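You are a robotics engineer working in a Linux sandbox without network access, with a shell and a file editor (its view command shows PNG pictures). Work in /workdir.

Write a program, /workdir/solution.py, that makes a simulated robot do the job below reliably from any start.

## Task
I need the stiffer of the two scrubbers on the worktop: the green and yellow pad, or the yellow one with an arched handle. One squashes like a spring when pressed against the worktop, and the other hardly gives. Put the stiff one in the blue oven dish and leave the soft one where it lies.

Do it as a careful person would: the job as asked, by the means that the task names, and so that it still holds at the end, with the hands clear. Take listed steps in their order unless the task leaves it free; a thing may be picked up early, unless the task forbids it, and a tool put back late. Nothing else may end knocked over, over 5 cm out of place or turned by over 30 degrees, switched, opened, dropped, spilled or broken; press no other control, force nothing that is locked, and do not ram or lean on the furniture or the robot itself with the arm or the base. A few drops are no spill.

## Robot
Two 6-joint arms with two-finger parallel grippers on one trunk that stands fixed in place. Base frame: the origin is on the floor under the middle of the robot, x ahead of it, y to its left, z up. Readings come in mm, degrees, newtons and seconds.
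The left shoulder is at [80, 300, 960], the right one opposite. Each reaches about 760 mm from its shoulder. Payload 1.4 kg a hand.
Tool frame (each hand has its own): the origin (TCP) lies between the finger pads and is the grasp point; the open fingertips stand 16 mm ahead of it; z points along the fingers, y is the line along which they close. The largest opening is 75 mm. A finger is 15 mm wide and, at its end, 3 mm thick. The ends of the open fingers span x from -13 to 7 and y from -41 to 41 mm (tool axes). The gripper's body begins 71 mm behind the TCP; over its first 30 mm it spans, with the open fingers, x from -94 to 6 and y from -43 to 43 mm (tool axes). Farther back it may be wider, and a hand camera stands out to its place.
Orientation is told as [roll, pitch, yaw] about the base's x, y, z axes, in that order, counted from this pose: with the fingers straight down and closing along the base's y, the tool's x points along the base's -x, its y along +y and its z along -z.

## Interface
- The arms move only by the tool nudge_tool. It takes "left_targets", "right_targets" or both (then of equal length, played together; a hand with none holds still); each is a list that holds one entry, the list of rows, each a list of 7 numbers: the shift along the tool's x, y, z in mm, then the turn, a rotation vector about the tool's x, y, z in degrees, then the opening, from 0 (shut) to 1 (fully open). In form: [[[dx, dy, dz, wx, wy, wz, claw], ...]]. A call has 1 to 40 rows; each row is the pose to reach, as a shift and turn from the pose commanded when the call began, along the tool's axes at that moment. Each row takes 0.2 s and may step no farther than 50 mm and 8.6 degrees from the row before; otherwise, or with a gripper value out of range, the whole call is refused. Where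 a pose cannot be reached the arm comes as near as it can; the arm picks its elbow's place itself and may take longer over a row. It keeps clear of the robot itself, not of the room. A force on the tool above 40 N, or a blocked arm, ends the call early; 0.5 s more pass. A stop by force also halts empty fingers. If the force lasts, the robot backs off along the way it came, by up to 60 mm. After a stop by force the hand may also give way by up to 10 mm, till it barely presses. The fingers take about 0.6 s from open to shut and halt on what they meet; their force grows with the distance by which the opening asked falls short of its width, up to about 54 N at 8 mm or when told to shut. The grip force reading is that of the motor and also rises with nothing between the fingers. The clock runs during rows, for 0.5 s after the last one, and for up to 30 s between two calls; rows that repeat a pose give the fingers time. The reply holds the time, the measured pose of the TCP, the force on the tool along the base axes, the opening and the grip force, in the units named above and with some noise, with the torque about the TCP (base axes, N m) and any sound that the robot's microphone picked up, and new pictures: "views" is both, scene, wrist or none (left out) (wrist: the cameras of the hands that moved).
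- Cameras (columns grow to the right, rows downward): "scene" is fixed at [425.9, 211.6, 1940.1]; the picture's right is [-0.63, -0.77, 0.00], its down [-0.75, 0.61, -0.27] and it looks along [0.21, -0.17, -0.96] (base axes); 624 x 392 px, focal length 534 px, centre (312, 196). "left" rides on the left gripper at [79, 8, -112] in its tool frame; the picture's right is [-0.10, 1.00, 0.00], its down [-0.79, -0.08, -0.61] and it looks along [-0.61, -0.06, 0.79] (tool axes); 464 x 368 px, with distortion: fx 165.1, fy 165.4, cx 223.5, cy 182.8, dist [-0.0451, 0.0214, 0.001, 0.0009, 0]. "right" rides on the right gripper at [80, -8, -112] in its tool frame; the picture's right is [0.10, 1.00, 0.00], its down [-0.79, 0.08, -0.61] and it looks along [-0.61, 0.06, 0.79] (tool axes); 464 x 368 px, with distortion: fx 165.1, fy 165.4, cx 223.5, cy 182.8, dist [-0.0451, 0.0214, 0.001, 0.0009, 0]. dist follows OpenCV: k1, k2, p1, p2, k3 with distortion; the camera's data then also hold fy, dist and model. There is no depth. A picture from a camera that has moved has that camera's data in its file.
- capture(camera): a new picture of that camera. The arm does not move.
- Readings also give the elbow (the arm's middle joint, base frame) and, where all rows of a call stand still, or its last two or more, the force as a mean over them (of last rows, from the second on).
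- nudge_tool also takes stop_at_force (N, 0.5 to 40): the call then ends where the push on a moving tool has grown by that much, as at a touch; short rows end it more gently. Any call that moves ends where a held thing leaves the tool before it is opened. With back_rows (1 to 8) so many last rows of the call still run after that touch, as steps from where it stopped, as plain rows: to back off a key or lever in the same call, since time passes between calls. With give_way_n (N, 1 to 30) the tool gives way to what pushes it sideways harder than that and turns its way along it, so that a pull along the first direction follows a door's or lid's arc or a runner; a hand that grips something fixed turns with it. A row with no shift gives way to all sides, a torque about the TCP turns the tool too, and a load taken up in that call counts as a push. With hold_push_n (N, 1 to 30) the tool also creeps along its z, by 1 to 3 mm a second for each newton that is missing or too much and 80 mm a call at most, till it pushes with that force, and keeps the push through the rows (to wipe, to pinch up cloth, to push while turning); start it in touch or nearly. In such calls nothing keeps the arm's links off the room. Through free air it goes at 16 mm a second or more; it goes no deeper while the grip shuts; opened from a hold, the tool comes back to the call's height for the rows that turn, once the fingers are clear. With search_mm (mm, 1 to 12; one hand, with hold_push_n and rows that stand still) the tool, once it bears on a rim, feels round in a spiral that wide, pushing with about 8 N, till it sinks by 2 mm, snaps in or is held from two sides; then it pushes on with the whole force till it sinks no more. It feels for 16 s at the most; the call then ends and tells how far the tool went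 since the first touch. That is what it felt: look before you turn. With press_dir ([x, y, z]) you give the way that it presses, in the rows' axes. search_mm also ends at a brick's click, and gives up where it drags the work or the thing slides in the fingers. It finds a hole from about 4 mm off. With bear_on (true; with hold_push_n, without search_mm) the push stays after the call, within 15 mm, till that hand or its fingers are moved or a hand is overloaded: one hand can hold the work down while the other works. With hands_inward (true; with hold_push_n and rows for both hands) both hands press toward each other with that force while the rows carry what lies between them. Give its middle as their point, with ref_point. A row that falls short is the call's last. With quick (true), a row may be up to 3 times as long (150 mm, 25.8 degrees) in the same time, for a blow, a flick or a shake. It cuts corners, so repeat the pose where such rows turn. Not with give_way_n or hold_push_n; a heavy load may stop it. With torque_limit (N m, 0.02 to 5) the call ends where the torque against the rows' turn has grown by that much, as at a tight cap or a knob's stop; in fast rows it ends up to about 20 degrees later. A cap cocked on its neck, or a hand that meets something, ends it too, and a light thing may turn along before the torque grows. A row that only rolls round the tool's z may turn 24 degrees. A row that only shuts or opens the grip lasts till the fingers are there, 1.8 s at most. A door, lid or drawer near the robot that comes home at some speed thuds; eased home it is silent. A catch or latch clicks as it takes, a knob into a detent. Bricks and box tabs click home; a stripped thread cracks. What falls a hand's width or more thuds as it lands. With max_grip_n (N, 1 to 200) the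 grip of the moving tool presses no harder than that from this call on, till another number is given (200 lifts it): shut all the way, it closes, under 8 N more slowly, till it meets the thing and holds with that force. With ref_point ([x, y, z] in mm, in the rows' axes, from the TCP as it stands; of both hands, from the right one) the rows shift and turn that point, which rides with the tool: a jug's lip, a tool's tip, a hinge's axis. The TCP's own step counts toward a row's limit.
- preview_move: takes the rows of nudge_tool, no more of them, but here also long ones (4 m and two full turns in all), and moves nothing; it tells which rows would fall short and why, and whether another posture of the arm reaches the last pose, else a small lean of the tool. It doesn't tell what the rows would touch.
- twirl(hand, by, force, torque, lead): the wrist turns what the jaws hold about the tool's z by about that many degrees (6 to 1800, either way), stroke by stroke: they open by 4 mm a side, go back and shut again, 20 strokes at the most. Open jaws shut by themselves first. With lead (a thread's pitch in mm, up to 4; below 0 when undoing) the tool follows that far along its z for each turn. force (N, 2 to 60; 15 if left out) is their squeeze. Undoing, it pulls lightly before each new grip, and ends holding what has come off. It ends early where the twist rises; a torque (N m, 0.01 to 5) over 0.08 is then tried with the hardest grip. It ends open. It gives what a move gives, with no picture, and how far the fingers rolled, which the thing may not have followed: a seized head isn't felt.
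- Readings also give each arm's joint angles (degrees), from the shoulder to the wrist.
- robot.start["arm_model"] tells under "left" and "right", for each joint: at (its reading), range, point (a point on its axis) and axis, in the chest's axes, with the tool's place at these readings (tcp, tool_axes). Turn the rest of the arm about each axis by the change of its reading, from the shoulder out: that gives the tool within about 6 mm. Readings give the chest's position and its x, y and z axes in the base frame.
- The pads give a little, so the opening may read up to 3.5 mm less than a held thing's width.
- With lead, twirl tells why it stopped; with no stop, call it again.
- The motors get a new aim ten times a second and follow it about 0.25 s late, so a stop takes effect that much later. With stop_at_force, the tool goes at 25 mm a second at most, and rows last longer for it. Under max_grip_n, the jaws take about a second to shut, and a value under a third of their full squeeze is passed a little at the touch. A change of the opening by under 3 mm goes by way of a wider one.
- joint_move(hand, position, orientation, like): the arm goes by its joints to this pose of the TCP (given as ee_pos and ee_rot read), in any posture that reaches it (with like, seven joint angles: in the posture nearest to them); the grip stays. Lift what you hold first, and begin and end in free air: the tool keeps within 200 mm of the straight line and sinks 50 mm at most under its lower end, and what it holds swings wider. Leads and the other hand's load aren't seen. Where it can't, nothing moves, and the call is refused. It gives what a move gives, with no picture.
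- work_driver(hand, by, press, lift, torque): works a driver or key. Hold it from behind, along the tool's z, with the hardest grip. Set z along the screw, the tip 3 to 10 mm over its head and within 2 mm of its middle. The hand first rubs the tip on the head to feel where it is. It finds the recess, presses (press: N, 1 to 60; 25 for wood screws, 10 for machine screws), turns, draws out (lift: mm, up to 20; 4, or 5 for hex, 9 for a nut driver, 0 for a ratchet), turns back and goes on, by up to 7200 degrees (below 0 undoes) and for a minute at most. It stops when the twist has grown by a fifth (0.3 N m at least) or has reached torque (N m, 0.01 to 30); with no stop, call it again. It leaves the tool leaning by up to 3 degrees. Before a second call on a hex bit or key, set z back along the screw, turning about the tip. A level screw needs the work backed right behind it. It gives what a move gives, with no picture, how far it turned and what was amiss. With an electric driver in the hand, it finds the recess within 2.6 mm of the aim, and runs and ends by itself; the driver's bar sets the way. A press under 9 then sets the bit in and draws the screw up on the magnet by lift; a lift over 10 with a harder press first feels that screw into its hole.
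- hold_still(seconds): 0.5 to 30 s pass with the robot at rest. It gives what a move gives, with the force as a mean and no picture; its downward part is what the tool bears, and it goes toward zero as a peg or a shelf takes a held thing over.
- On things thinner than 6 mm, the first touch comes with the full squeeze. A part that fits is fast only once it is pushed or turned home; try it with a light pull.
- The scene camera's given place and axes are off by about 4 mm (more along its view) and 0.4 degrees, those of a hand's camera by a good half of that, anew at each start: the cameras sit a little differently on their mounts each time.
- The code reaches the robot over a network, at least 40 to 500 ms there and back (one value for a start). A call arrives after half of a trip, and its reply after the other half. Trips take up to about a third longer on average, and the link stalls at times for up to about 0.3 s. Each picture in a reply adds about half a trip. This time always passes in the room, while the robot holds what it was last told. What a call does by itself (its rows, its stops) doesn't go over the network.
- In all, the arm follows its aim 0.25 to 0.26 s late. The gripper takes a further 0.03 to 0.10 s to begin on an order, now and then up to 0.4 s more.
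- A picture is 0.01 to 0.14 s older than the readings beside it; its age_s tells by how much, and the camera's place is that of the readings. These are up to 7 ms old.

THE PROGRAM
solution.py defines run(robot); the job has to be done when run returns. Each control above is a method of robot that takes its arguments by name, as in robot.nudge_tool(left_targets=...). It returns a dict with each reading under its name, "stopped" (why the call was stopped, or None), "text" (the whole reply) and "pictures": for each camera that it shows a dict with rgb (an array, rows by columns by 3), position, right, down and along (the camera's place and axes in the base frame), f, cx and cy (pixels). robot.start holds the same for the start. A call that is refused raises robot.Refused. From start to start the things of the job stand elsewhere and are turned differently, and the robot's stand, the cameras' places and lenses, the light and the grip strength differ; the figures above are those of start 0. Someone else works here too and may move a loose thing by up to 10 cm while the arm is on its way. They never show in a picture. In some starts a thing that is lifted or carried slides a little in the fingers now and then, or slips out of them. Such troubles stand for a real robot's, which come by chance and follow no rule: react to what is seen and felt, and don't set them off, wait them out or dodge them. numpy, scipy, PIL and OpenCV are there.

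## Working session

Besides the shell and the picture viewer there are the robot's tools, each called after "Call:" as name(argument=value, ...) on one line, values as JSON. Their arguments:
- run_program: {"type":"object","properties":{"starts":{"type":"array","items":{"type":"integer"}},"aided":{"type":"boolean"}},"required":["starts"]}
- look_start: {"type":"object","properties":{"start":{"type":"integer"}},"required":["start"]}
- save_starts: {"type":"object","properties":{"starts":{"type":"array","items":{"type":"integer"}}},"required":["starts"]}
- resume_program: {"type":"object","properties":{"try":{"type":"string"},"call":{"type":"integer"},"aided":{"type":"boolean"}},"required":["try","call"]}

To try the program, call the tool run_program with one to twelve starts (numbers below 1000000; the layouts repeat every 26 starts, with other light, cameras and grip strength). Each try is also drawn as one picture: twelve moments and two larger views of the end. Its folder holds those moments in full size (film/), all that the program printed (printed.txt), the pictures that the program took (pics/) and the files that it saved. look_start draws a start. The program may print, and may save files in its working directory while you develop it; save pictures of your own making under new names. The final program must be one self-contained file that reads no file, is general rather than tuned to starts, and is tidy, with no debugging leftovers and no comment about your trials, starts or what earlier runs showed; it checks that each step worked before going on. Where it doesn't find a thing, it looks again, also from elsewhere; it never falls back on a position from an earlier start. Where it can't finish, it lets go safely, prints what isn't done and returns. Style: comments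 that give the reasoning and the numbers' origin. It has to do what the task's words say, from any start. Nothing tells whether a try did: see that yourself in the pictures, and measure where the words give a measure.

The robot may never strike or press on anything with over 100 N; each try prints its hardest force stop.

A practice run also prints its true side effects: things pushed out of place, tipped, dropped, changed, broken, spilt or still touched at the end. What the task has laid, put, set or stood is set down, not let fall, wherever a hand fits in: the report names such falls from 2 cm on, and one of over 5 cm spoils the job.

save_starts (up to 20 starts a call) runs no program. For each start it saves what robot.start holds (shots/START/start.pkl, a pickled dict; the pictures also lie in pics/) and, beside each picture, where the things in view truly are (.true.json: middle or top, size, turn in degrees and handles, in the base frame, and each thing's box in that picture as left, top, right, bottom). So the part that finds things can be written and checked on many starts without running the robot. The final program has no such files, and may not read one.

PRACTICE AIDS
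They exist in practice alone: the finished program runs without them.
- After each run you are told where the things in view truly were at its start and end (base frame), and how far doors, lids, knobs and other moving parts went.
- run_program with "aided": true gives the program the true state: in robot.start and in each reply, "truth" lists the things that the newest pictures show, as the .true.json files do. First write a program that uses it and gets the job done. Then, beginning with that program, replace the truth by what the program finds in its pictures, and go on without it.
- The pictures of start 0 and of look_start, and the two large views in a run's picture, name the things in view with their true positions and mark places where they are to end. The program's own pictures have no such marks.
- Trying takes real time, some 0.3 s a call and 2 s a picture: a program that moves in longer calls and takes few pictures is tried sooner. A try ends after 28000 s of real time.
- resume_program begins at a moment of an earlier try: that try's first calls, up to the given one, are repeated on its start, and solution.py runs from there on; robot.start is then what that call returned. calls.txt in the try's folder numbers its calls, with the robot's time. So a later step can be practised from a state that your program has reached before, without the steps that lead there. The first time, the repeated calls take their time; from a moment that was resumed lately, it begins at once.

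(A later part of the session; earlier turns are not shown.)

```bash
cd /workdir && sed -n 420,830p solution.py
```

```text
    def outline(self, thing, pose):
        """Points of a thing on its outline, in its own frame, with outward pixel normals."""
        from_below = (self.eye - pose[:3, 3]) @ pose[:3, 2] < 20
        hulls = []
        for piece in (*thing.pieces, *(thing.skirt if from_below else ())):
            flat = self.pixels(place(pose, piece))
            order = cv2.convexHull(flat.astype(np.float32), returnPoints=False)[:, 0]
            hulls.append((piece[order], flat[order], np.roll(flat[order], -1, 0) - flat[order]))
        points, normals = [], []
        for own, (corners, flat, sides) in enumerate(hulls[:len(thing.pieces)]):
            lengths = np.linalg.norm(sides, axis=1) + 1e-9
            ends = np.cumsum(lengths)
            along = np.arange(0.5, ends[-1], max(2.0, ends[-1] / 200))  # every other pixel
            side = np.searchsorted(ends, along)
            share = 1 - ((ends[side] - along) / lengths[side])[:, None]
            normal = (sides[:, ::-1] * [1, -1] / lengths[:, None])[side]
            beyond = flat[side] + share * sides[side] + 0.7 * normal
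            free = np.ones(len(side), bool)
            for other, (_, starts, ways) in enumerate(hulls):
                if other != own:
                    off = beyond[:, None] - starts
                    free &= (ways[:, 0] * off[..., 1] < ways[:, 1] * off[..., 0]).any(1)
            spots = corners[side] * (1 - share) + np.roll(corners, -1, 0)[side] * share
            points.append(spots[free])
            normals.append(normal[free])
        return np.vstack(points), np.vstack(normals)

    def slide(self, thing, pose, span):
        """The pixel shift that best lays an outline on its colour, and how well."""
        points, normals = self.outline(thing, pose)
        flat = self.pixels(place(pose, points))
        if len(flat) < 10:
            return np.zeros(2), 0.0
        inner, outer = (np.round(flat + way * normals).astype(int) for way in (-1.5, 2.5))
        low = np.minimum(inner.min(0), outer.min(0))
        size = np.minimum(np.maximum(inner.max(0), outer.max(0)) - low + 1, 1200)
        stencil = np.zeros(size[::-1], np.float32)
        for spots, sign in ((inner, 1), (outer, -1)):
            np.add.at(stencil, tuple(np.minimum(spots - low, size - 1).T[::-1]), sign / len(flat))
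        soft = cv2.GaussianBlur(self.field(thing.colour)[0].astype(np.float32), (0, 0), 1.5)
        window = cv2.warpAffine(soft, np.c_[np.eye(2), span - low], size + 2 * span)
        scores = cv2.matchTemplate(window, stencil, cv2.TM_CCORR)
        _, best, _, where = cv2.minMaxLoc(scores)
        return np.array(where, float) - span, best

    def fit(self, thing, guess, spread, pivot, span):
        """Turn a thing about pivot and shift it till its outline lies on its colour.

        Gives the pose and the share of the outline that matches. A turn or shift
        by its spread costs as much as a pixel's misfit at one point.
        """
        _, distance, unknown = self.field(thing.colour)

        def moved(change):
            return about(pivot, change[:3], change[3:]) @ guess

        def linear(change):
            points, _ = self.outline(thing, moved(change))
            placed = place(moved(change), points)
            flat = self.pixels(placed)
            rates = [(self.pixels(place(moved(change + 0.1 * unit), points)) - flat) / 0.1
                     for unit in np.eye(6)]
            # An edge is uncertain by a pixel, and by a millimetre of the thing's shape.
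            blur = np.maximum(1, self.focal[0] / np.maximum((placed - self.eye) @ self.axes[2], 20))
            return flat, np.stack(rates, -1), self.sample(unknown, flat, 1) < 0.01, blur

        stiffness = np.diag(spread ** -2.0)
        shift, score = self.slide(thing, guess, span)
        if score <= 0:
            return guess, 0.0
        flat, rates, _, _ = linear(np.zeros(6))
        rates = rates.reshape(-1, 6)
        change = np.linalg.solve(rates.T @ rates / len(flat) + stiffness,
                                 rates.T @ np.tile(shift, len(flat)) / len(flat))
        for tolerance in (12, 9, 6, 4, 3, 2.5, 2, 1.5, 1.2, 1, 1):  # in blurs; beyond: outliers
            flat, rates, known, blur = linear(change)
            misfit = self.sample(distance, flat, 0) / blur
            uphill = np.stack([self.sample(distance, flat + half, 0)
                               - self.sample(distance, flat - half, 0) for half in np.eye(2) / 2], -1)
            weights = 0.3 * known / (1 + (misfit / tolerance) ** 2) ** 2  # neighbours share errors
            slopes = np.einsum("ni,nij->nj", uphill, rates) / blur[:, None]
            change -= np.linalg.solve((slopes.T * weights) @ slopes + stiffness,
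                                      slopes.T @ (weights * misfit) + stiffness @ change)
        flat, _, known, blur = linear(change)
        match = np.exp(-(self.sample(distance, flat, 0) / blur / 2) ** 2)[known].sum()
        return moved(change), match / max(known.sum(), 0.45 * len(flat), 30)

    def close_fit(self, thing, guess, pivot):
        """Fit a thing near a hand, where it may have been turned or tipped by the jaws."""
        fits = []
        for spin in np.r_[[[0, 0, 0]], np.eye(3), -np.eye(3)] * 16:
            pose, _ = self.fit(thing, about(pivot, guess[:3, :3] @ spin) @ guess, HAND_ERROR, pivot, 40)
            pose, match = self.fit(thing, pose, HAND_ERROR, pivot, 1)
            # Part of an outline fits many poses, so the expected one yields only to a clearly better.
            fits.append((match + 0.1 * (match > GOOD_MATCH and not spin.any()), pose, match))
            if match > FULL_MATCH:
                break
        return max(fits, key=lambda fit: fit[0])[1:]

    def search(self, thing, spread=ON_WORKTOP):
        """The pose in which a thing best seems to stand on the worktop, or None, and its match."""
        mask = self.field(thing.colour)[0]
        body = np.vstack(thing.pieces)
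        cores = cv2.morphologyEx(mask.astype(np.uint8), cv2.MORPH_OPEN, np.ones((3, 3)))
        _, _, stats, middles = cv2.connectedComponentsWithStats(cores)
        trials = []
        for blob in 1 + np.argsort(-stats[1:, cv2.CC_STAT_AREA])[:3]:
            spot = self.on_level(middles[blob], WORKTOP_Z + body[:, 2].mean())
            if spot is None:
                continue
            # A blob may be just one end of the thing, so it is sought that far around.
            depth = max((spot - self.eye) @ self.axes[2], 100)
            span = int(min(1.2 * self.focal[0] * body[:, 0].max() / depth, 150))
            for yaw in range(0, thing.symmetry, 6):
                shift, score = self.slide(thing, standing(spot[0], spot[1], yaw), span)
                there = self.on_level(middles[blob] + shift, spot[2])
                if there is not None:
                    trials.append((score, standing(there[0], there[1], yaw)))
        trials.sort(key=lambda trial: -trial[0])
        fits = [self.fit(thing, guess, spread, guess[:3, 3], 12) for _, guess in trials[:8]]
        return max(fits, key=lambda fit: fit[1], default=(None, 0))

    def worth(self, thing, pose, match):
        """A fit's match, less by as much as its shape fails to fill its patch of colour."""
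        mask, _, unknown = self.field(thing.colour)
        labels = ndimage.label(mask)[0]
        shape = self.covered(pose, thing.pieces) & (unknown == 0)
        patch = np.isin(labels, labels[shape & mask])
        return match * ((shape & patch).sum() / max((shape | patch).sum(), 1)) ** 2

    def search_fallen(self, thing, rough):
        """Poses that a thing may have fallen into, the likeliest first, from a rough upright one.

        There are several, as one picture from above tells little of tilt and height.
        """
        body = np.vstack(thing.pieces).mean(0)
        middle = place(rough, body[None])[0]
        fits = []
        for end, pitch, roll in itertools.product((0, 180), (-25, 0, 25), (0, -40, 40, -85, 85, -110, 110)):
            axes = turn("ZYX", yaw_of(rough) + end + np.arange(-18, 19, 6), pitch, roll)
            guess = max(make_pose(middle - axes @ body, axes), key=lambda pose: self.slide(thing, pose, 20)[1])
            fits.append(self.fit(thing, guess, FALLEN, middle, 20))
        fits.sort(key=lambda fit: -self.worth(thing, *fit))
        return [pose for pose, _ in fits] if max(match for _, match in fits) > GOOD_MATCH else []


def agreed_pose(thing, guesses, scene, close, error):
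    """Of the guesses and a new search, refined in a hand's close view, the one that the scene bears out best.

    The hand tells tilt and height; the scene camera is the better judge of the rest.
    The error leads from the frame of that hand's readings to the scene's.
    """
    afresh, _ = close.search(thing, FALLEN)
    best = (0.0, guesses[0])
    for guess in guesses + ([] if afresh is None else [error @ afresh]):
        middle = place(guess, thing.hull).mean(0)
        pose, _ = close.fit(thing, np.linalg.inv(error) @ guess, FALLEN, middle, 50)
        pose, match = close.fit(thing, pose, FALLEN, middle, 1)
        if match < GOOD_MATCH:
            continue
        pose = error @ pose
        flat = thing.put_down(pose)
        if tilt_between(pose, flat) < 11 and thing.lowest(pose) < WORKTOP_Z + 32:
            pose = flat  # within the hand's own error of resting on the worktop
        placed, confirmed = scene.fit(thing, pose, ON_WORKTOP, middle, 20)
        worth = match * (0.1 + scene.worth(thing, placed, confirmed))
        if worth > best[0]:
            best = worth, placed if confirmed > GOOD_MATCH else pose
    return best[1]


# ---------------------------------------------------------------- the room

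CELL = 5.0
MAP_X, MAP_Y = np.arange(280, 1000, CELL), np.arange(-700, 700, CELL)  # all the arms can reach
CLUTTER_HEIGHT = 110.0  # one picture gives no heights: take everything as tall as the jars


class Room:
    """The worktop's front edge, the job's things and the clutter round them."""

    def __init__(self, view, poses):
        self.poses = dict(poses)
        self.cells = np.stack(np.meshgrid(MAP_X, MAP_Y, WORKTOP_Z, indexing="ij"), -1)[:, :, 0]
        pixels = view.pixels(self.cells)
        grey = cv2.GaussianBlur(view.rgb.mean(-1), (0, 0), 0.8) + 5
        ours = np.any([view.covered(pose, [np.vstack([thing.hull, *thing.pieces])])
                       for thing, pose in poses.items()], axis=0)
        ours = ndimage.binary_dilation(ours, iterations=6)  # with their bristles and shadows
        known = view.sample((ours | view.hidden).astype(float), pixels, 1) < 0.5
        self.edge = self.find_edge(view.sample(grey, pixels, 0), known)

        # Shadows are smooth slopes; things have sharp edges, or a colour.
        shade = np.log(grey)
        sharp = np.hypot(*np.gradient(shade - cv2.medianBlur(shade, 5))) > 0.012
        sharp &= np.hypot(*np.gradient(shade)) > 0.04
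        sharp |= np.hypot(*np.gradient(shade)) > 0.1
        coloured = np.ptp(view.rgb, axis=-1) > 0.3 * grey
        busy = (view.sample((sharp | coloured).astype(float), pixels, 0) > 0.3) & known
        busy &= self.from_edge(self.cells) > 20
        busy |= ndimage.binary_closing(busy, iterations=2)
        labels, _ = ndimage.label(busy)
        busy &= (np.bincount(labels.ravel()) > 16)[labels]  # under 20 x 20 mm it is grain
        busy = ndimage.binary_fill_holes(busy) & known
        self.clutter = np.minimum(ndimage.distance_transform_edt(~busy) * CELL, 300)
        self.seen = view.sample(view.hidden.astype(float), pixels, 1) < 0.5

    def find_edge(self, grey, known):
        """The line x = a + b y at which the bright worktop ends toward the robot."""
        nearest = min(pose[0, 3] for pose in self.poses.values())
        bright = np.percentile(grey[known & (self.cells[..., 0] > nearest)], 30)
        votes = np.where(known, np.clip(grey / bright, 0.6, 0.95) - 0.8, 0)
        rows, columns = np.indices(votes.shape)
        best = (-np.inf, None)
        for slope in np.arange(-0.2, 0.201, 0.01):
            sheared = ndimage.map_coordinates(votes, [rows + slope * MAP_Y / CELL, columns], order=1)
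            step = ndimage.correlate1d(sheared.sum(1), [-1, -1, -2, -2, 0, 2, 2, 1, 1])
            step[MAP_X > nearest + 20] = -np.inf
            best = max(best, (step.max(), (MAP_X[step.argmax()], slope)))
        return best[1]

    def without(self, thing):
        """The room once a thing has been taken away."""
        room = copy.copy(self)
        room.poses = {other: pose for other, pose in self.poses.items() if other is not thing}
        return room

    def from_edge(self, points):
        return points[..., 0] - self.edge[0] - self.edge[1] * points[..., 1]

    def look_up(self, table, points):
        where = [(points[..., 0] - MAP_X[0]) / CELL, (points[..., 1] - MAP_Y[0]) / CELL]
        return ndimage.map_coordinates(table.astype(float), where, order=1, mode="nearest")

    def from_thing(self, thing, points):
        """Distance from one of the job's things; for the dish, from its wall and handles."""
        local = place(np.linalg.inv(self.poses[thing]), points)
        distances = [box_distance(local, middle, np.array(half)) for middle, half in thing.boxes]
        if thing is DISH:
            wall = np.abs(inside_dish(self.poses[DISH], points) + 3) - 3
            over = local[..., 2] - DISH_HEIGHT
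            distances.append(np.where(over > 0, np.hypot(np.maximum(wall, 0), over), wall))
        return np.min(distances, axis=0)

    def from_obstacles(self, points, without=()):
        """Distance from the clutter and the job's things."""
        over = np.maximum(points[..., 2] - WORKTOP_Z - CLUTTER_HEIGHT, 0)
        return np.min([np.hypot(self.look_up(self.clutter, points), over)]
                      + [self.from_thing(thing, points) for thing in self.poses
                         if thing not in without], axis=0)

    def from_worktop(self, points):
        return np.hypot(np.maximum(-self.from_edge(points), 0),
                        np.maximum(points[..., 2] - WORKTOP_Z, 0))

    def clearance(self, hand, poses, opening, target=None):
        """The gap between an arm and the room at each tool pose.

        The slim ends of the fingers may come near the target and the worktop, as they must.
        The hand's camera guides it round the target, which is worth 10 mm.
        """
        balls = arm_balls(hand, poses, opening)
        points, radius = balls[..., :3], balls[..., 3]
        gaps = self.from_worktop(points)
        if target is not None:
            gaps = np.minimum(gaps, self.from_thing(target, points) + 10)
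        gaps = np.where(radius < 9, np.inf, gaps)
        return (np.minimum(gaps, self.from_obstacles(points, [target])) - radius).min(-1)


# ---------------------------------------------------------------- planning
# Most of the worktop lies beyond the reach of fingers that point straight down, so
# every grip and resting place is chosen from many by a cost: about 1 for each
# thing that makes it less sure, and infinite where it cannot be done.

LEAST_SLACK = 7.0   # degrees that a planned pose leaves for corrections
STAND_OFF = 60.0    # from here the hand looks before it closes in; the fingertips are clear
LOW = 30.0          # a carried thing's height over the worktop, where nothing is in its way
FALLEN_REACH = 720  # from an arm's base: beyond it no hold fits a brush that lies on its side
RELAY_COST = 2.0    # of setting down and gripping anew


@dataclass
class Holds:
    """Ways to hold a thing: tool poses in its frame, with their costs."""
    poses: np.ndarray
    costs: np.ndarray
    widths: tuple   # openings that the gripper may read with a good hold
    twists: tuple   # turns that the closing jaws may give the thing
    opening: float  # with which the jaws close in
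    release: float  # opening at which the thing is free
    rolls: tuple = (0,)  # turns toward upright that the closing jaws may give it


def hold_poses(along, across, height, end, lean, cant):
    """Jaws across a thing's length; the fingers lean along it to one end, and are canted about it."""
    points = np.stack(np.broadcast_arrays(along, across, height), -1)
    return make_pose(points, turn("X", cant) @ leaning(end, lean))


def pad_holds():
    """The pad fits the jaws only across its width; the tips stay over the worktop."""
    along, end, lean, cant = grid([-20, 0, 20], [0, 180], [0, 15, 27, 37, 45], [-10, 0, 10])
    costs = (along / 30) ** 2 + (cant / 10) ** 2 + (lean / 50) ** 2
    return Holds(hold_poses(along, 0, 26, end, lean, cant), costs, (15, 68), (0,),
                 FULL_OPENING, FULL_OPENING)


def top_holds():
    """On the brush's handle from above. Canted by over 20 degrees, the jaws would roll it."""
    along, end, lean, cant = grid([-57, -42, -24, -8, 6, 18, 28, 42], [0, 180],
                                  [0, 15, 27, 37, 45, 52, 58, 64], [-20, -10, 0, 10, 20])
    height = np.interp(along, [-57, -42, 28, 42], [68, 73, 73, 66])  # the loop's corners are lower
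    costs = ((along + 8) / 40) ** 2 + (cant / 20) ** 2 + 0.5 * (lean / 50) ** 4
    return Holds(hold_poses(along, 0, height, end, lean, cant), costs, (20, 36),
                 (0, -14, 14, -27, 27, -38, 38), FULL_OPENING, 58)


def side_holds():
    """On the handle from either side, with one finger in the loop's 30 mm gap."""
    along, end, lean, cant, side = grid([-24, -8, 6], [0, 180], [0, 15, 27, 37, 45, 52],
                                        [70, 80, 90, 100], [-1, 1])
    costs = ((along + 8) / 40) ** 2 + ((cant - 83) / 12) ** 2 + 0.5 * (lean / 50) ** 4
    return Holds(hold_poses(along, -7 * side, 74, end, lean, side * cant), costs, (12, 26),
                 (0, -12, 12, -22, 22), 42, 42)


def plate_holds():
    """Across a fallen brush's plate and bristles, 36 mm together, with one finger in the loop's gap."""
    along, end, lean, side = grid([-34, -21, -8, 6, 20], [0, 180], [0, 15, 27, 37, 45, 52, 58, 64], [-1, 1])
    costs = ((along + 8) / 40) ** 2 + 0.5 * (lean / 50) ** 4
    return Holds(hold_poses(along, -15 * side, 14, end, lean, side * 90), costs, (24, 42),
                 (0, -12, 12, -22, 22), 70, 60, rolls=(0, 10, 19, 32))


def holds_for(thing, posture):
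    """The kinds of hold for a thing that rests so: the usual one, then any for longer reach."""
    if thing is PAD:
        return [pad_holds()]
    return [top_holds() if posture[2, 2] > 0.5 else plate_holds(), side_holds()]


def shortfall(value, wanted, least, most=2.0):
    """A cost that grows from 0 at the wanted value to its most at the least one allowed."""
    share = np.maximum(wanted - value, 0) / (wanted - least)
    return np.where(value < least, np.inf, most * share ** 2)


def outward(hand, pose):
    way = (pose[..., :3, 3] - ARM_BASE[hand]) * [1, 1, 0]
    return way / np.linalg.norm(way, axis=-1, keepdims=True)


def tool_costs(room, hand, tools, opening, lift, costs=0.0, without=None):
    """The cost of taking each tool pose and of rising from it by lift."""
    raised = shifted(tools, lift * (UP - 0.3 * outward(hand, tools)))
    costs = costs + shortfall(slack(joints_for(hand, tools)), 18, LEAST_SLACK)
    costs += shortfall(slack(joints_for(hand, raised)), 12, LEAST_SLACK - 2)
    able = np.isfinite(costs)
    if able.any():
        # The hand's place is uncertain by about 10 mm, so narrower gaps cost dear.
        costs[able] += shortfall(room.clearance(hand, tools[able], opening, without), 28, 4, most=5)
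    return costs


def dish_rests(room, thing, posture):
    """Resting poses on the dish's floor, and their costs."""
    dish = room.poses[DISH]
    rests = dish @ standing(*grid(np.arange(-60, 61, 20), np.arange(-36, 37, 12),
                                  np.arange(0, 360, 12)), z=DISH_FLOOR_HEIGHT) @ posture
    costs = shortfall(inside_dish(dish, place(rests, thing.hull)).min(-1), 32, 12)
    return rests[np.isfinite(costs)], costs[np.isfinite(costs)]


def relay_rests(room, thing, posture):
    """Resting poses on free worktop between the arms, and their costs."""
    rests = standing(*grid(np.arange(400, 701, 20), np.arange(-160, 161, 20),
                           np.arange(0, 360, 15))) @ posture
    points = place(rests, thing.hull)
    costs = (shortfall(room.from_obstacles(points, [thing]).min(-1), 40, 15)
             + shortfall(room.from_edge(points).min(-1), 30, 0)
             + shortfall(room.from_edge(rests[:, :3, 3]), 130, 50, most=3))
    costs[room.look_up(room.seen, points).min(-1) < 0.5] = np.inf
    return rests[np.isfinite(costs)], costs[np.isfinite(costs)]


def stand_offs(hand, tool):
    """Poses above a grip in the plane of its jaws, ever more slanted toward the arm's base."""
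    jaws = tool[:3, 1]
    if abs(jaws[2]) > 0.7:  # one finger lies over the other: draw straight back
        return [shifted(tool, -STAND_OFF * tool[:3, 2])]
    along = np.cross(jaws, UP) / np.linalg.norm(np.cross(jaws, UP))
    back = -along * np.sign(along @ outward(hand, tool))
    return [shifted(tool, STAND_OFF * (UP - jaws * jaws[2] + slope * back)) for slope in (0.2, 0.5, 0.9, 1.3)]


def in_sight(tool, points):
    """The share of the points that lie within 50 degrees of the hand camera's axis."""
    rays = place(np.linalg.inv(tool), points) - HAND_CAMERA_AT
    return np.mean(rays @ HAND_CAMERA_ALONG > np.cos(np.radians(50)) * np.linalg.norm(rays, axis=1))


def approach(room, hand, tool, opening, target):
    """The steepest stand-off that shows the target and has a free way to the tool pose, or None."""
    for start in stand_offs(hand, tool):
        way = trace([start, tool])
        gaps = room.clearance(hand, way, opening, target)
        if (slack(joints_for(hand, way)).min() >= LEAST_SLACK - 1 and gaps.min() >= min(gaps[-1], 13) - 3
                and (target is None
                     or in_sight(start, place(room.poses[target], np.vstack(target.pieces))) > 0.75)):
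            return start
```

```bash
cd /workdir && sed -n 830,1190p solution.py
```

```text
            return start
    return None


@dataclass
class Route:
    """A held thing's poses from where it lies, by the corners of its way, to where it is set down."""
    start: np.ndarray
    corners: list
    rest: np.ndarray

    def free(self, room, hand, thing, hold):
        """Whether it is in reach, clear of everything, and over the worktop all the way."""
        # At its very start the thing may lie on something, and near both ends be close to it.
        ends = np.array([between(self.start, self.corners[0], 25 / apart(self.start, self.corners[0])[0]),
                         self.rest])
        poses = trace([ends[0], *self.corners, self.rest])
        if slack(joints_for(hand, poses @ hold)).min() < LEAST_SLACK - 3:
            return False
        gaps = room.from_obstacles(place(poses, thing.hull), [thing]).min(-1)
        to_ends = np.linalg.norm(poses[:, None, :3, 3] - ends[:, :3, 3], axis=-1)
        wanted = np.minimum((gaps[[0, -1]] - 4 + 0.1 * to_ends).min(-1), 17)
        return ((gaps >= wanted).all()
                and room.from_edge(poses[:, :3, 3]).min() >= min(40, room.from_edge(self.start[:3, 3]) - 1)
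                and room.without(thing).clearance(hand, poses @ hold, 30).min() >= 0)

    def exposure(self, room):
        """How badly a slip may end: from higher a thing bounces farther, over the edge or out of reach."""
        middles = trace([self.start, *self.corners, self.rest])[:, :3, 3]
        radius = np.min([np.hypot(*(middles - base)[:, :2].T) for base in ARM_BASE.values()], axis=0)
        nearness = 100 / np.maximum([room.from_edge(middles), FALLEN_REACH - radius], 20)
        return ((middles[:, 2] - WORKTOP_Z) ** 2 * (1 + (nearness ** 2).sum(0))).sum()


def plain_routes(hand, start, rest):
    """Up, across and down, the lowest first; rising toward the arm's base asks less reach."""
    heights = ((LOW, LOW), (LOW, 80), (55, 55), (55, 80), (85, 80), (135, 80), (135, 130))
    for (first, last), draw_in, draw_out in itertools.product(heights, (0, 0.3, 0.6), (0, 0.3)):
        yield Route(start, [shifted(start, first * (UP - draw_in * outward(hand, start))),
                            shifted(rest, last * (UP - draw_out * outward(hand, rest)))], rest)


def low_routes(plain):
    """Routes that stay low for a share of a plain one, then climb, bending away from the worktop's edge."""
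    top = max(corner[2, 3] for corner in plain.corners)
    lifted = shifted(plain.start, LOW * UP)
    if top < lifted[2, 3] + 15:
        return
    for share, climb, inward in itertools.product(np.arange(0, 0.7, 0.1), (0, 0.1, 0.2), (0, 30, 60, 90)):
        low, high = shifted(between(plain.start, plain.rest, [share, share + climb]), [inward, 0, 0])
        low, high = shifted(low, LOW * UP), shifted(high, (top - high[2, 3]) * UP)
        first = [lifted, low] if apart(lifted, low)[0] > 20 else [lifted]
        yield Route(plain.start, [*first, high, plain.corners[-1]], plain.rest)


class Rests:
    """Everywhere that a thing may be set down, and what is left to do from there."""

    def __init__(self, room, thing, former):
        posture = thing.posture(room.poses[thing])
        self.room, self.thing, self.kinds = room, thing, holds_for(thing, posture)
        self.holds = holds = self.kinds[0]
        in_dish, dish_costs = dish_rests(room, thing, posture)
        on_top, top_costs = relay_rests(room, thing, posture)
        for pose in (room.poses[thing], *former):  # nothing is gained where it has lain before
            top_costs[np.abs(place(on_top - pose, thing.hull)).max((1, 2)) < 30] = np.inf
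        onward = 12 + np.abs(on_top[:, 1, 3]) / 100  # failing all else, bring it toward the middle
        for hand in HANDS:
            ending = holds.costs + (dish_costs[:, None] + self.tool_costs(
                hand, in_dish, holds.poses, holds.release, 80)).min(0)
            usable = np.isfinite(ending)
            regrips = self.tool_costs(hand, on_top, holds.poses[usable], holds.opening, 55)
            onward = np.minimum(onward, (regrips + ending[usable]).min(1, initial=np.inf))
        self.poses = np.r_[in_dish, on_top]
        self.final = np.arange(len(self.poses)) < len(in_dish)
        self.costs = np.r_[dish_costs, top_costs + onward + RELAY_COST]

    def tool_costs(self, hand, rests, holds, opening, lift):
        return tool_costs(self.room.without(self.thing), hand, rests[:, None] @ holds, opening, lift)

    def costs_with(self, hand, holds):
        """The cost of each rest with each hold."""
        return self.costs[:, None] + np.vstack([
            self.tool_costs(hand, self.poses[self.final == final], holds, self.holds.release, lift)
            for final, lift in ((True, 80), (False, 30))])

    def routes(self, hand, hold, start, costs, tries):
        """Free routes for a held thing to the cheapest rests, where the hand can also draw back."""
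        for index in np.argsort(costs)[:tries]:
            rest = self.poses[index]
            if np.isfinite(costs[index]) and approach(self.room.without(self.thing), hand, rest @ hold,
                                                      self.holds.release, None) is not None:
                free = (route for route in plain_routes(hand, start, rest)
                        if route.free(self.room, hand, self.thing, hold))
                yield from itertools.islice(free, 1)

    def best_route(self, hand, hold, start):
        """The least exposed route to the best rest that can be reached, or None."""
        costs = self.costs_with(hand, hold[None])[:, 0]
        plain = next(self.routes(hand, hold, start, costs, 80), None)
        if plain is None:
            return None
        routes = sorted([plain, *low_routes(plain)], key=lambda route: route.exposure(self.room))
        return next(route for route in routes if route.free(self.room, hand, self.thing, hold))


@dataclass
class Pick:
    hand: str
    kind: Holds
    grip: np.ndarray       # the tool's pose round the thing
    stand_off: np.ndarray  # where it closes in from
    hold: np.ndarray       # the tool in the thing's frame once the jaws have shut


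def picks(rests, holds, failed):
    """Grips from which the thing can be brought on toward the dish, the surest first."""
    room, thing = rests.room, rests.thing
    pose = room.poses[thing]
    pivots = make_pose(place(pose, holds.poses[:, :3, 3]))[:, None]
    twist, roll = grid(holds.twists, holds.rolls)
    rolled = pose[:3, :3] @ turn("X", -np.sign(pose[2, 1]) * roll) @ pose[:3, :3].T
    twists = make_pose(rotation=turn("Z", twist) @ rolled)
    starts = pivots @ twists @ np.linalg.inv(pivots) @ pose  # by hold and twist
    # A thing that swings against another as the jaws turn it rolls over instead.
    gaps = room.from_obstacles(place(starts, thing.hull), [thing]).min(-1)
    blocked = (gaps < np.minimum(gaps[:, :1], 18)) & (twist != 0)
    twisting = np.where(blocked, np.inf, (twist ** 2 + roll ** 2) / 22 ** 2)
    tools = starts @ holds.poses[:, None]
    own_costs = holds.costs[:, None] + twisting
    for grip in failed:  # rather try another grip than one that has failed here
        own_costs += 1.5 * (np.abs(place(tools - grip, HAND_BALLS[:, :3])).max((2, 3)) < 20)
    own_costs[place(tools, HAND_CAMERA_AT[None])[..., 0, 2] < WORKTOP_Z + 20] = np.inf  # the edge would blind it
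    options = []
    for hand in HANDS:
        taking = tool_costs(room, hand, tools, holds.opening, 30, own_costs, thing)
        usable = np.flatnonzero(np.isfinite(taking.min(1)))
        for index, costs in zip(usable, rests.costs_with(hand, holds.poses[usable]).T):
            start = starts[index, taking[index].argmin()]
            options.append((taking[index].min() + costs.min(), hand, holds.poses[index], start, costs))
    for cost, hand, hold, start, costs in sorted(options, key=lambda option: option[0]):
        stand_off = approach(room, hand, start @ hold, holds.opening, thing)
        if stand_off is not None and any(rests.routes(hand, hold, start, costs, 12)):
            pick = Pick(hand, holds, start @ hold, stand_off, hold)
            yield pick


def best_pick(rests, failed):
    return next((pick for holds in rests.kinds for pick in picks(rests, holds, failed)), None)


def cheapest(options, most=np.inf):
    """The hand and tool pose of the option with the least cost, or None if even that is too much."""
    cost, hand, tool = min(options, key=lambda option: option[0])
    return (hand, tool) if cost < most else None


FINGERTIP = np.array([0.0, 0.0, 17.0])  # of the shut fingers, in the tool frame


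def pad_touch(room):
    """The hand and pose at which shut fingertips best touch the pad's top, or None."""
    if PAD not in room.poses:
        return None
    along, across, aside, lean, roll = grid([-22, 0, 22], [-12, 0, 12], [-24, -12, 0, 12, 24],
                                            np.arange(20, 63, 6), [-105, -90, -60, 0, 60, 90, 105])
    spots = place(room.poses[PAD], np.stack(np.broadcast_arrays(along, across, 32), -1))
    options = []
    for hand in HANDS:
        axes = leaning(heading(outward(hand, room.poses[PAD])) + aside, lean, roll)
        tools = make_pose(spots - axes @ FINGERTIP, axes)
        costs = (along / 30) ** 2 + (across / 12) ** 2 + (lean / 50) ** 2 + (roll / 150) ** 2
        costs += shortfall(slack(joints_for(hand, tools)), 18, LEAST_SLACK)
        # The hand has to stay clear when the pad squashes, by up to 20 of its 32 mm.
        costs = tool_costs(room, hand, shifted(tools, -20 * UP), 0, 70, costs, PAD)
        options.append((costs.min(), hand, tools[costs.argmin()]))
    return cheapest(options, most=8)  # pressing one scrubber can settle it, so no risk is worth taking


def viewpoint(room, point):
    """The hand and tool pose from which its camera best looks down on a point, or None."""
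    back, height, lean = grid([0, 45, 90, 135], [100, 140], [15, 30, 45])
    options = []
    for hand in HANDS:
        way = outward(hand, make_pose(point))
        tools = make_pose(point + np.outer(height, UP) - np.outer(back, way), leaning(heading(way), lean))
        costs = tool_costs(room, hand, tools, FULL_OPENING, 0, (back + height + 2 * lean) / 100)
        options.append((costs.min(), hand, tools[costs.argmin()]))
    return cheapest(options)


def free_way(room, hand, start, goal, opening):
    """Tool poses that take an empty hand over everything from start to goal, and if they do.

    The joints move evenly, which keeps each pose in reach; the shoulder lifts the arm on the way.
    """
    first, last = joints_for(hand, start), joints_for(hand, goal)
    wanted = min(25, room.clearance(hand, np.array([start, goal]), opening).min() - 3)
    lift = np.eye(6)[1]
    for rise, fall in sorted(itertools.product((0, 7, 14, 24), repeat=2), key=sum):
        corners = [first, first - rise * lift, last - fall * lift, last]
        joints = np.vstack([np.linspace(a, b, int(np.abs(b - a).max() / 1.5) + 2)
                            for a, b in zip(corners, corners[1:])])
        poses = pose_for(hand, joints)
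        if room.clearance(hand, poses, opening).min() >= wanted:
            return poses, True
    return poses, False


# ---------------------------------------------------------------- moving

# The most mm in a 0.2 s row: in free air, with a thing in the hand, and close to things.
FREE_STEP, CARRY_STEP, NEAR_STEP = 40.0, 20.0, 12.0
MOST_ROWS = 40                     # in one call
MOST_LAG = np.array([54.0, 9.0])   # a tool that ends 60 mm or 10 degrees short counts as blocked
FRICTION_LAG = 14.0                # the joints' friction alone holds the tool back by up to this
LIGHT_PUSH = 0.4                   # share of the firm push that takes up the play and the friction
MOVED = 30.0                       # scene camera and hand disagree by less than this about a place
STRAIGHTEST = 8.0                  # the elbow's least bend in a command, so that it stays in reach


def within_reach(hand, pose):
    """The pose, tipped about the line of the jaws by as little as its reach asks."""
    tipped = pose @ make_pose(rotation=turn("Y", [0, 1.5, -1.5, 3, -3, 4.5, -4.5, 6, -6]))
    left = np.minimum(slack(joints_for(hand, tipped)), LEAST_SLACK - 1)
    return tipped[left.argmax()]


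def within_range(joints):
    short = np.maximum(STRAIGHTEST - joints[..., 2:3], 0)
    return np.clip(joints + short * [0, -0.5, 1, -0.5, 0, 0], JOINT_LOW + 1, JOINT_HIGH - 1)


class Arm:
    """One arm: where it is read to be, where it was last told to be, and its error."""

    def __init__(self, robot, hand):
        self.robot, self.hand = robot, hand
        self.read(robot.start)
        self.aim, self.jaws = self.pose, FULL_OPENING
        self.tilt, self.drift = np.eye(4), np.zeros(3)

    def read(self, reply):
        axes = Rotation.from_euler("xyz", reply[f"{self.hand}_ee_rot"], degrees=True).as_matrix()
        self.pose = make_pose(reply[f"{self.hand}_ee_pos"], axes @ FINGERS_DOWN)
        self.joints = joints_for(self.hand, self.pose)
        self.width = reply[f"{self.hand}_gripper_width"]

    def calibrate(self, seen, known):
        """Learn the readings' error from a thing that the hand sees where the room's map does not.

        Tilt and height ride with the tool. The rest is mostly the scene camera's, and stays put.
        """
        level = make_pose(np.r_[seen[:2, 3], known[2, 3]],
                          turn("Z", yaw_of(seen) - yaw_of(known)) @ known[:3, :3])
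        self.tilt = np.linalg.inv(self.pose) @ level @ np.linalg.inv(seen) @ self.pose
        self.drift = (known - level)[:3, 3]

    def true_pose(self):
        return shifted(self.pose @ self.tilt, self.drift)

    def reading_for(self, pose):
        return within_reach(self.hand, shifted(pose, -self.drift) @ np.linalg.inv(self.tilt))

    def send(self, poses):
        """Play one row for each pose; a call that ends early is a setback."""
        rows = [[*map(float, np.r_[difference(self.aim, pose)]), self.jaws / FULL_OPENING]
                for pose in poses]
        try:
            reply = self.robot.nudge_tool(**{f"{self.hand}_targets": [rows]})
        except self.robot.Refused as refusal:
            raise Setback(f"the {self.hand} arm refused a move: {refusal}") from refusal
        self.read(reply)
        self.aim = poses[-1]
        trouble = reply["stopped"] or next((key for key in reply if "out of reach" in key), None)
        if trouble:
            self.aim = self.pose  # the robot now holds the pose at which it ended
            raise Setback(f"the {self.hand} arm {trouble}")

    def follow(self, poses, step=NEAR_STEP, dwell=1):
        """Go through the poses, easing in and out so that the soft arm does not swing."""
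        path = np.array([self.aim, *poses])
        lengths = np.array([apart(a, b) for a, b in zip(path, path[1:])]) / [step, 7.0]
        ends = np.r_[0, np.cumsum(lengths.sum(1) + 1e-9)]
        count = int(1.5 * ends[-1]) + 1  # the easing's top speed is 1.5 times its mean
        time = np.r_[np.arange(1, count + 1) / count, np.ones(dwell)]
        along = np.interp(ends[-1] * time ** 2 * (3 - 2 * time), ends, np.arange(len(ends)))
        legs = np.minimum(along.astype(int), len(path) - 2)
        rows = np.array([between(path[leg], path[leg + 1], at - leg) for leg, at in zip(legs, along)])
        rows = pose_for(self.hand, within_range(joints_for(self.hand, rows)))
        rows = trace([self.aim, *rows], 48, 8.3)[1:]  # a row may step 50 mm and 8.6 degrees
        for first in range(0, len(rows), MOST_ROWS):
            self.send(rows[first:first + MOST_ROWS])

    def bend_to(self, joints, step=NEAR_STEP, dwell=1):
        """Aim the joints evenly at the given angles."""
        joints = np.linspace(joints_for(self.hand, self.aim), within_range(joints), 5)
        self.follow(pose_for(self.hand, joints[1:]), step, dwell)

    def leading(self, goal):
        """Joint angles that lie beyond a goal by what friction and load now hold them back."""
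        return within_range(joints_for(self.hand, goal)) + joints_for(self.hand, self.aim) - self.joints

    def settle(self, goal, tolerance, load=0.0):
        """Correct the aim till the tool is at the goal; a load may add so many mm of lag."""
        for _ in range(6):
            distance, angle = apart(self.pose, goal)
            if distance < tolerance and angle < tolerance:
                return
            if self.lag() > 2 * FRICTION_LAG + load:
                raise Setback(f"something is in the {self.hand} hand's way")
            self.bend_to(self.leading(goal))

    def lag(self):
        return apart(self.pose, self.aim)[0]

    def set_jaws(self, opening):
        if opening != self.jaws:
            self.jaws = opening
            self.send([self.aim] * 4)  # they take 0.6 s, and may start 0.4 s late

    def push(self, joints, share):
        """Bear straight down on what holds the tool at these angles; gives the force.

        The share is that of the hardest push which the arm does not take for being
        blocked. Aiming straight below would also shove outward, as the joints give unevenly.
        """
        newton = joint_give(self.hand, joints, -UP)
        lag = np.array(apart(pose_for(self.hand, joints), pose_for(self.hand, joints + newton)))
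        self.bend_to(joints + newton * share * (MOST_LAG / lag).min(), 2 * NEAR_STEP, dwell=3)
        return self.lag() / lag[0]

    def press(self, joints):
        """The give of what holds the tool at about these angles, from a light to a firm push."""
        light = self.push(joints, LIGHT_PUSH)
        joints, height = self.joints, self.pose[2, 3]
        firm = self.push(joints, 1)
        give = (height - self.pose[2, 3]) / max(firm - light, 0.5)
        self.bend_to(joints, 2 * NEAR_STEP)
        return give

    def lower(self, goal):
        """Bring a held thing down till it is borne; gives how far over the goal that is."""
        self.follow([between(goal, self.pose, 0.25), goal])
        joints = joints_for(self.hand, goal)
        for _ in range(4):
            self.push(joints, 0.6)
            if self.lag() > 1.5 * FRICTION_LAG:
                break
            joints = self.joints
        return self.pose[2, 3] - goal[2, 3]

    def view(self):
        picture = self.robot.capture(camera=self.hand)["pictures"][self.hand]
        return View(picture, hand_balls(self.pose, self.width))

    def sight(self, thing, guess):
        """Where the hand's camera sees a thing, in the frame of the readings."""
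        pose, match = self.view().close_fit(thing, guess, self.pose[:3, 3])
        top = np.array([[0, 0, thing.hull[:, 2].max()]])
        if match < GOOD_MATCH or np.linalg.norm(place(pose - guess, top)) > MOVED:
```

```bash
cd /workdir && sed -n 1190,1500p solution.py
```

```text
        if match < GOOD_MATCH or np.linalg.norm(place(pose - guess, top)) > MOVED:
            raise Setback(f"the {thing.name} is not where it was")
        return pose


# ---------------------------------------------------------------- holding

MOST_ROLL = 9.0  # a thing that the jaws have tipped farther is let stand again


class Grasp:
    """One hand's dealings with one thing, from closing in to letting go."""

    def __init__(self, arm, thing, pick):
        self.arm, self.thing, self.pick = arm, thing, pick
        self.hold = pick.hold  # the tool in the thing's frame, as last seen
        self.lifted = False

    def thing_pose(self):
        return self.arm.true_pose() @ np.linalg.inv(self.hold)

    def reading_for(self, pose):
        """The tool's reading at which the held thing has this pose."""
        return self.arm.reading_for(pose @ self.hold)

    def holding(self):
        least, most = self.pick.kind.widths
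        return self.arm.jaws == 0 and least <= self.arm.width <= most

    def check(self):
        """Make sure that the thing is in the jaws, and see how it sits there, as it may slide."""
        if not self.holding():
            raise Setback(f"the {self.thing.name} is not in the jaws")
        seen = self.arm.sight(self.thing, self.arm.pose @ np.linalg.inv(self.hold))
        self.hold = np.linalg.inv(seen) @ self.arm.pose
        return seen

    def close(self, mapped):
        """Close in on the thing under the hand's camera, and shut the jaws."""
        arm, thing, pick, pose = self.arm, self.thing, self.pick, mapped
        grip, stand_off = np.linalg.inv(mapped) @ [pick.grip, pick.stand_off]
        for share, tolerance in ((0.4, 6), (1, 3)):
            pose = arm.sight(thing, pose)
            if apart(pose, mapped)[1] < 10:  # the hand is off by 6 degrees at most; more is a misfit
                arm.calibrate(pose, mapped)
            goal = within_reach(arm.hand, pose @ between(stand_off, grip, share))
            arm.follow([goal])
            arm.settle(goal, tolerance)
        for _ in range(3):
            # Off the middle, one finger would meet the thing first and push it over.
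            pose = arm.sight(thing, pose)
            arm.settle(within_reach(arm.hand, pose @ grip), 3)
            arm.set_jaws(0)
            tipped = tilt_between(self.check(), pose)
            if tipped < MOST_ROLL or thing.posture(mapped)[2, 2] < 0.5:
                return
            arm.set_jaws(pick.kind.opening)
            self.hold = grip = pick.hold
            pose = arm.pose @ np.linalg.inv(grip)
        raise Setback(f"the {thing.name} rolls in the jaws")

    def carry(self, route):
        """Take the thing over the route's end, making sure of its height and hold at each corner."""
        arm, self.lifted = self.arm, True
        for corner in route.corners:
            goal = self.reading_for(corner)
            arm.follow([pose_for(arm.hand, arm.leading(goal))], CARRY_STEP)
            arm.settle(goal, 7, load=20)
            self.check()

    def set_down(self, rest):
        """Lower the thing onto its place; if something higher bears it, rise again and say no."""
        over = self.arm.aim
        if self.arm.lower(self.reading_for(rest)) < 20:  # the dish's rim would be 54 mm higher
            return True
        self.arm.follow([over])
        self.check()
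        return False

    def let_go(self, room):
        """Open the jaws and draw back in their plane."""
        arm = self.arm
        with contextlib.suppress(Setback):
            arm.bend_to(arm.joints)  # wound-up joints would make the hand jump as it lets go
        room.poses[self.thing] = self.thing.put_down(self.thing_pose())
        arm.set_jaws(max(arm.jaws, self.pick.kind.release))
        back = approach(room.without(self.thing), arm.hand, arm.pose, arm.jaws, None)
        arm.follow([stand_offs(arm.hand, arm.pose)[0] if back is None else back])


# ---------------------------------------------------------------- the job

# Over the floor in front of the worktop, where the arms hide nothing from the scene camera;
# and higher, turned inward, for a look from elsewhere.
PARKED = {hand: make_pose([300, 340 * side, 1060], leaning(0, 25))
          for hand, side in zip(HANDS, (1, -1))}
LOOKOUT = {hand: make_pose([360, 220 * side, 1150], leaning(-15 * side, 5))
           for hand, side in zip(HANDS, (1, -1))}
SOFT_GIVE = 1.0   # mm a newton; arm and grip alone give up to 0.7, a sponge 1.5 or more
MOST_STRAY = 400  # a slip and a bounce take the brush less far; yellow beyond that is a jar's lid
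MOST_ROUNDS = 14  # each begins with a fresh look; four are needed where the arms relay


class Job:
    def __init__(self, robot):
        self.robot = robot
        self.arms = {hand: Arm(robot, hand) for hand in HANDS}
        self.room = None
        self.pad_tries = 0
        self.pad_give = None  # how far the pad sank when pressed
        self.stiff = None     # the stiffer scrubber, once that is known
        self.former = []      # poses from which it has been taken
        self.failed = []      # tool poses of the grips that came to nothing
        self.fell = False     # whether it last left a hand by slipping out

    # ---- empty hands

    def travel(self, arm, goal, opening):
        arm.set_jaws(opening)
        way, free = free_way(self.room, arm.hand, arm.pose, goal, opening)
        if not free:
            raise Setback(f"the {arm.hand} arm finds no free way")
        arm.follow(way, FREE_STEP)

    def park(self):
        for hand, arm in self.arms.items():
            if self.room is None:  # the hands start in front of the worktop: back and up is free
                arm.follow([PARKED[hand]], FREE_STEP)
            elif apart(arm.pose, PARKED[hand])[0] > 25:
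                arm.follow(free_way(self.room, hand, arm.pose, PARKED[hand], arm.jaws)[0], FREE_STEP)

    # ---- looking

    def scene(self):
        picture = self.robot.capture(camera="scene")["pictures"]["scene"]
        return View(picture, np.vstack([arm_balls(hand, arm.pose, arm.width)
                                        for hand, arm in self.arms.items()]))

    def survey(self):
        """Map the worktop with both arms out of the way; the hands look at what is in doubt."""
        self.park()
        view = self.scene()
        poses, doubts = {}, {}
        for thing in (DISH, PAD, BRUSH):
            pose, match = view.search(thing)
            guesses = [pose] if match > GOOD_MATCH else []
            if thing is BRUSH and self.may_have_fallen(pose, match, poses[DISH]):
                guesses = doubts[thing] = view.search_fallen(thing, pose)
            if not guesses:
                guesses = doubts[thing] = self.look_around(thing)
            if guesses:
                poses[thing] = guesses[0]
            elif thing in (DISH, self.stiff or BRUSH):
                raise Setback(f"the {thing.name} is not to be seen")
        self.room = Room(view, poses)
        for thing in doubts.keys() & poses.keys():
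            self.look_closely(thing, doubts[thing], view)

    def may_have_fallen(self, pose, match, dish):
        """Whether a patch of yellow may be the brush, though not standing on a level top."""
        if pose is None or (match >= FULL_MATCH and not on_wall(dish, pose)):
            return False
        return self.room is None or apart(pose, self.room.poses.get(BRUSH, pose))[0] < MOST_STRAY

    def look_around(self, thing):
        """Seek a thing that the scene camera misses with each hand's camera, from high up."""
        for hand, arm in self.arms.items():
            arm.follow([LOOKOUT[hand]], FREE_STEP)
            view = arm.view()
            arm.follow([PARKED[hand]], FREE_STEP)
            pose, match = view.search(thing, FALLEN)
            if match > GOOD_MATCH and view.worth(thing, pose, match) > GOOD_WORTH:
                return [thing.put_down(pose)]
        return []

    def look_closely(self, thing, guesses, scene):
        """Settle which of several poses a thing has with a hand's camera, from well above."""
        found = viewpoint(self.room, place(guesses[0], thing.hull).mean(0))
        if found is not None:
            arm = self.arms[found[0]]
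            self.travel(arm, found[1], FULL_OPENING)
            error = arm.true_pose() @ np.linalg.inv(arm.pose)
            self.room.poses[thing] = agreed_pose(thing, guesses, scene, arm.view(), error)
            self.park()

    def others_moved(self, thing):
        """Look whether the dish or the other scrubber has been moved, and map it anew if so."""
        view, moved = self.scene(), False
        for other, pose in self.room.without(thing).poses.items():
            found, match = view.fit(other, pose, ON_WORKTOP, pose[:3, 3], 70)
            if match > GOOD_MATCH and np.abs(place(found - pose, other.hull)).max() > 10:
                self.room.poses[other], moved = found, True
        return moved

    # ---- pressing

    def press_pad(self, hand, touch):
        """Press the pad with shut fingertips, which leaves it where it lies."""
        arm, mapped = self.arms[hand], self.room.poses[PAD]
        back = 45 * (UP - 0.3 * outward(hand, touch))
        self.travel(arm, shifted(touch, back), 0)
        touch = within_reach(hand, arm.sight(PAD, mapped) @ np.linalg.inv(mapped) @ touch)
        try:
            arm.follow([shifted(touch, 0.2 * back), touch])
            give = arm.press(joints_for(hand, touch))
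            if give < SOFT_GIVE:  # sticking joints can hide a give: make sure
                give = max(give, arm.press(arm.joints))
            self.pad_give = give
            print(f"The pad gives {give:.2f} mm a newton.")
        finally:
            arm.follow([shifted(touch, back)])

    def press_brush(self, arm):
        """Press the brush by its handle, and decide which scrubber is the stiffer."""
        gives = []
        while len(gives) < 3 and min(gives, default=np.inf) > SOFT_GIVE / 2:
            gives.append(arm.press(arm.joints))  # the first press also beds the grip in
        # Just one is soft, so a brush that hardly gives settles it: a fingertip may miss the pad.
        self.stiff = BRUSH if min(gives) < max(self.pad_give or 0, SOFT_GIVE) else PAD
        print(f"The brush gives {min(gives):.2f} mm a newton: the {self.stiff.name} is the stiffer.")

    # ---- carrying

    def deliver(self, grasp, rests):
        """Take a held thing to the best place for it, and set it down there."""
        thing, moved = grasp.thing, self.others_moved(grasp.thing)
        for _ in range(4):
            if moved:
                rests = Rests(self.room, thing, self.former)
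            route = rests.best_route(grasp.arm.hand, grasp.hold, grasp.thing_pose())
            if route is None:
                break
            grasp.carry(route)
            moved = self.others_moved(thing)
            if not moved and grasp.set_down(route.rest):
                return
        raise Setback(f"there is no way to set the {thing.name} down")

    def fetch(self, thing):
        """Grip a scrubber and, if it is the stiff one, bring it toward the dish."""
        mapped = self.room.poses[thing]
        rests = Rests(self.room, thing, self.former)
        pick = best_pick(rests, self.failed)
        if pick is None:
            raise Unfinished(f"no hand can get a grip on the {thing.name}")
        arm = self.arms[pick.hand]
        self.travel(arm, pick.stand_off, pick.kind.opening)
        grasp = Grasp(arm, thing, pick)
        try:
            grasp.close(mapped)
            if self.stiff is None:
                self.press_brush(arm)
                grasp.check()
            if self.stiff is thing:
                self.deliver(grasp, rests)
                self.former.append(mapped)
        except Setback:
            self.failed.append(pick.grip)
            if grasp.lifted and grasp.holding():  # never let it fall
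                arm.lower(grasp.reading_for(thing.put_down(grasp.thing_pose())))
            raise
        finally:
            if grasp.lifted:
                self.fell = not grasp.holding()
            grasp.let_go(self.room)

    # ---- the whole

    def in_dish(self, thing):
        """Whether a thing is within the dish's wall and down on its floor."""
        pose = self.room.poses[thing]
        return (inside_dish(self.room.poses[DISH], place(pose, thing.hull)).min() > -WALL_DOUBT
                and thing.lowest(pose) < WORKTOP_Z + DISH_HEIGHT / 2)

    def step(self):
        """Take the next step that a fresh look calls for; tells whether the job is done."""
        self.survey()
        if self.stiff is not None and self.in_dish(self.stiff):
            return True
        unpressed = self.stiff is None and self.pad_give is None
        if unpressed and self.pad_tries < 2 and (touch := pad_touch(self.room)):
            self.pad_tries += 1
            self.press_pad(*touch)
        else:
            self.fetch(self.stiff or BRUSH)
        return False

    def do(self):
        for _ in range(MOST_ROUNDS):
            try:
                if self.step():
                    return
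            except Setback as setback:
                print(f"Looking again: {setback}.")
        raise Unfinished("too many steps failed")


def run(robot):
    job = Job(robot)
    try:
        job.do()
        if job.fell:
            print(f"The {job.stiff.name} is in the dish, but it slipped and fell in: it was not set down.")
        else:
            print(f"Done: the {job.stiff.name} is in the dish.")
    except Unfinished as trouble:
        with contextlib.suppress(Setback):
            job.park()
        print(f"Not done: the stiffer scrubber is not in the dish, as {trouble}.")
```

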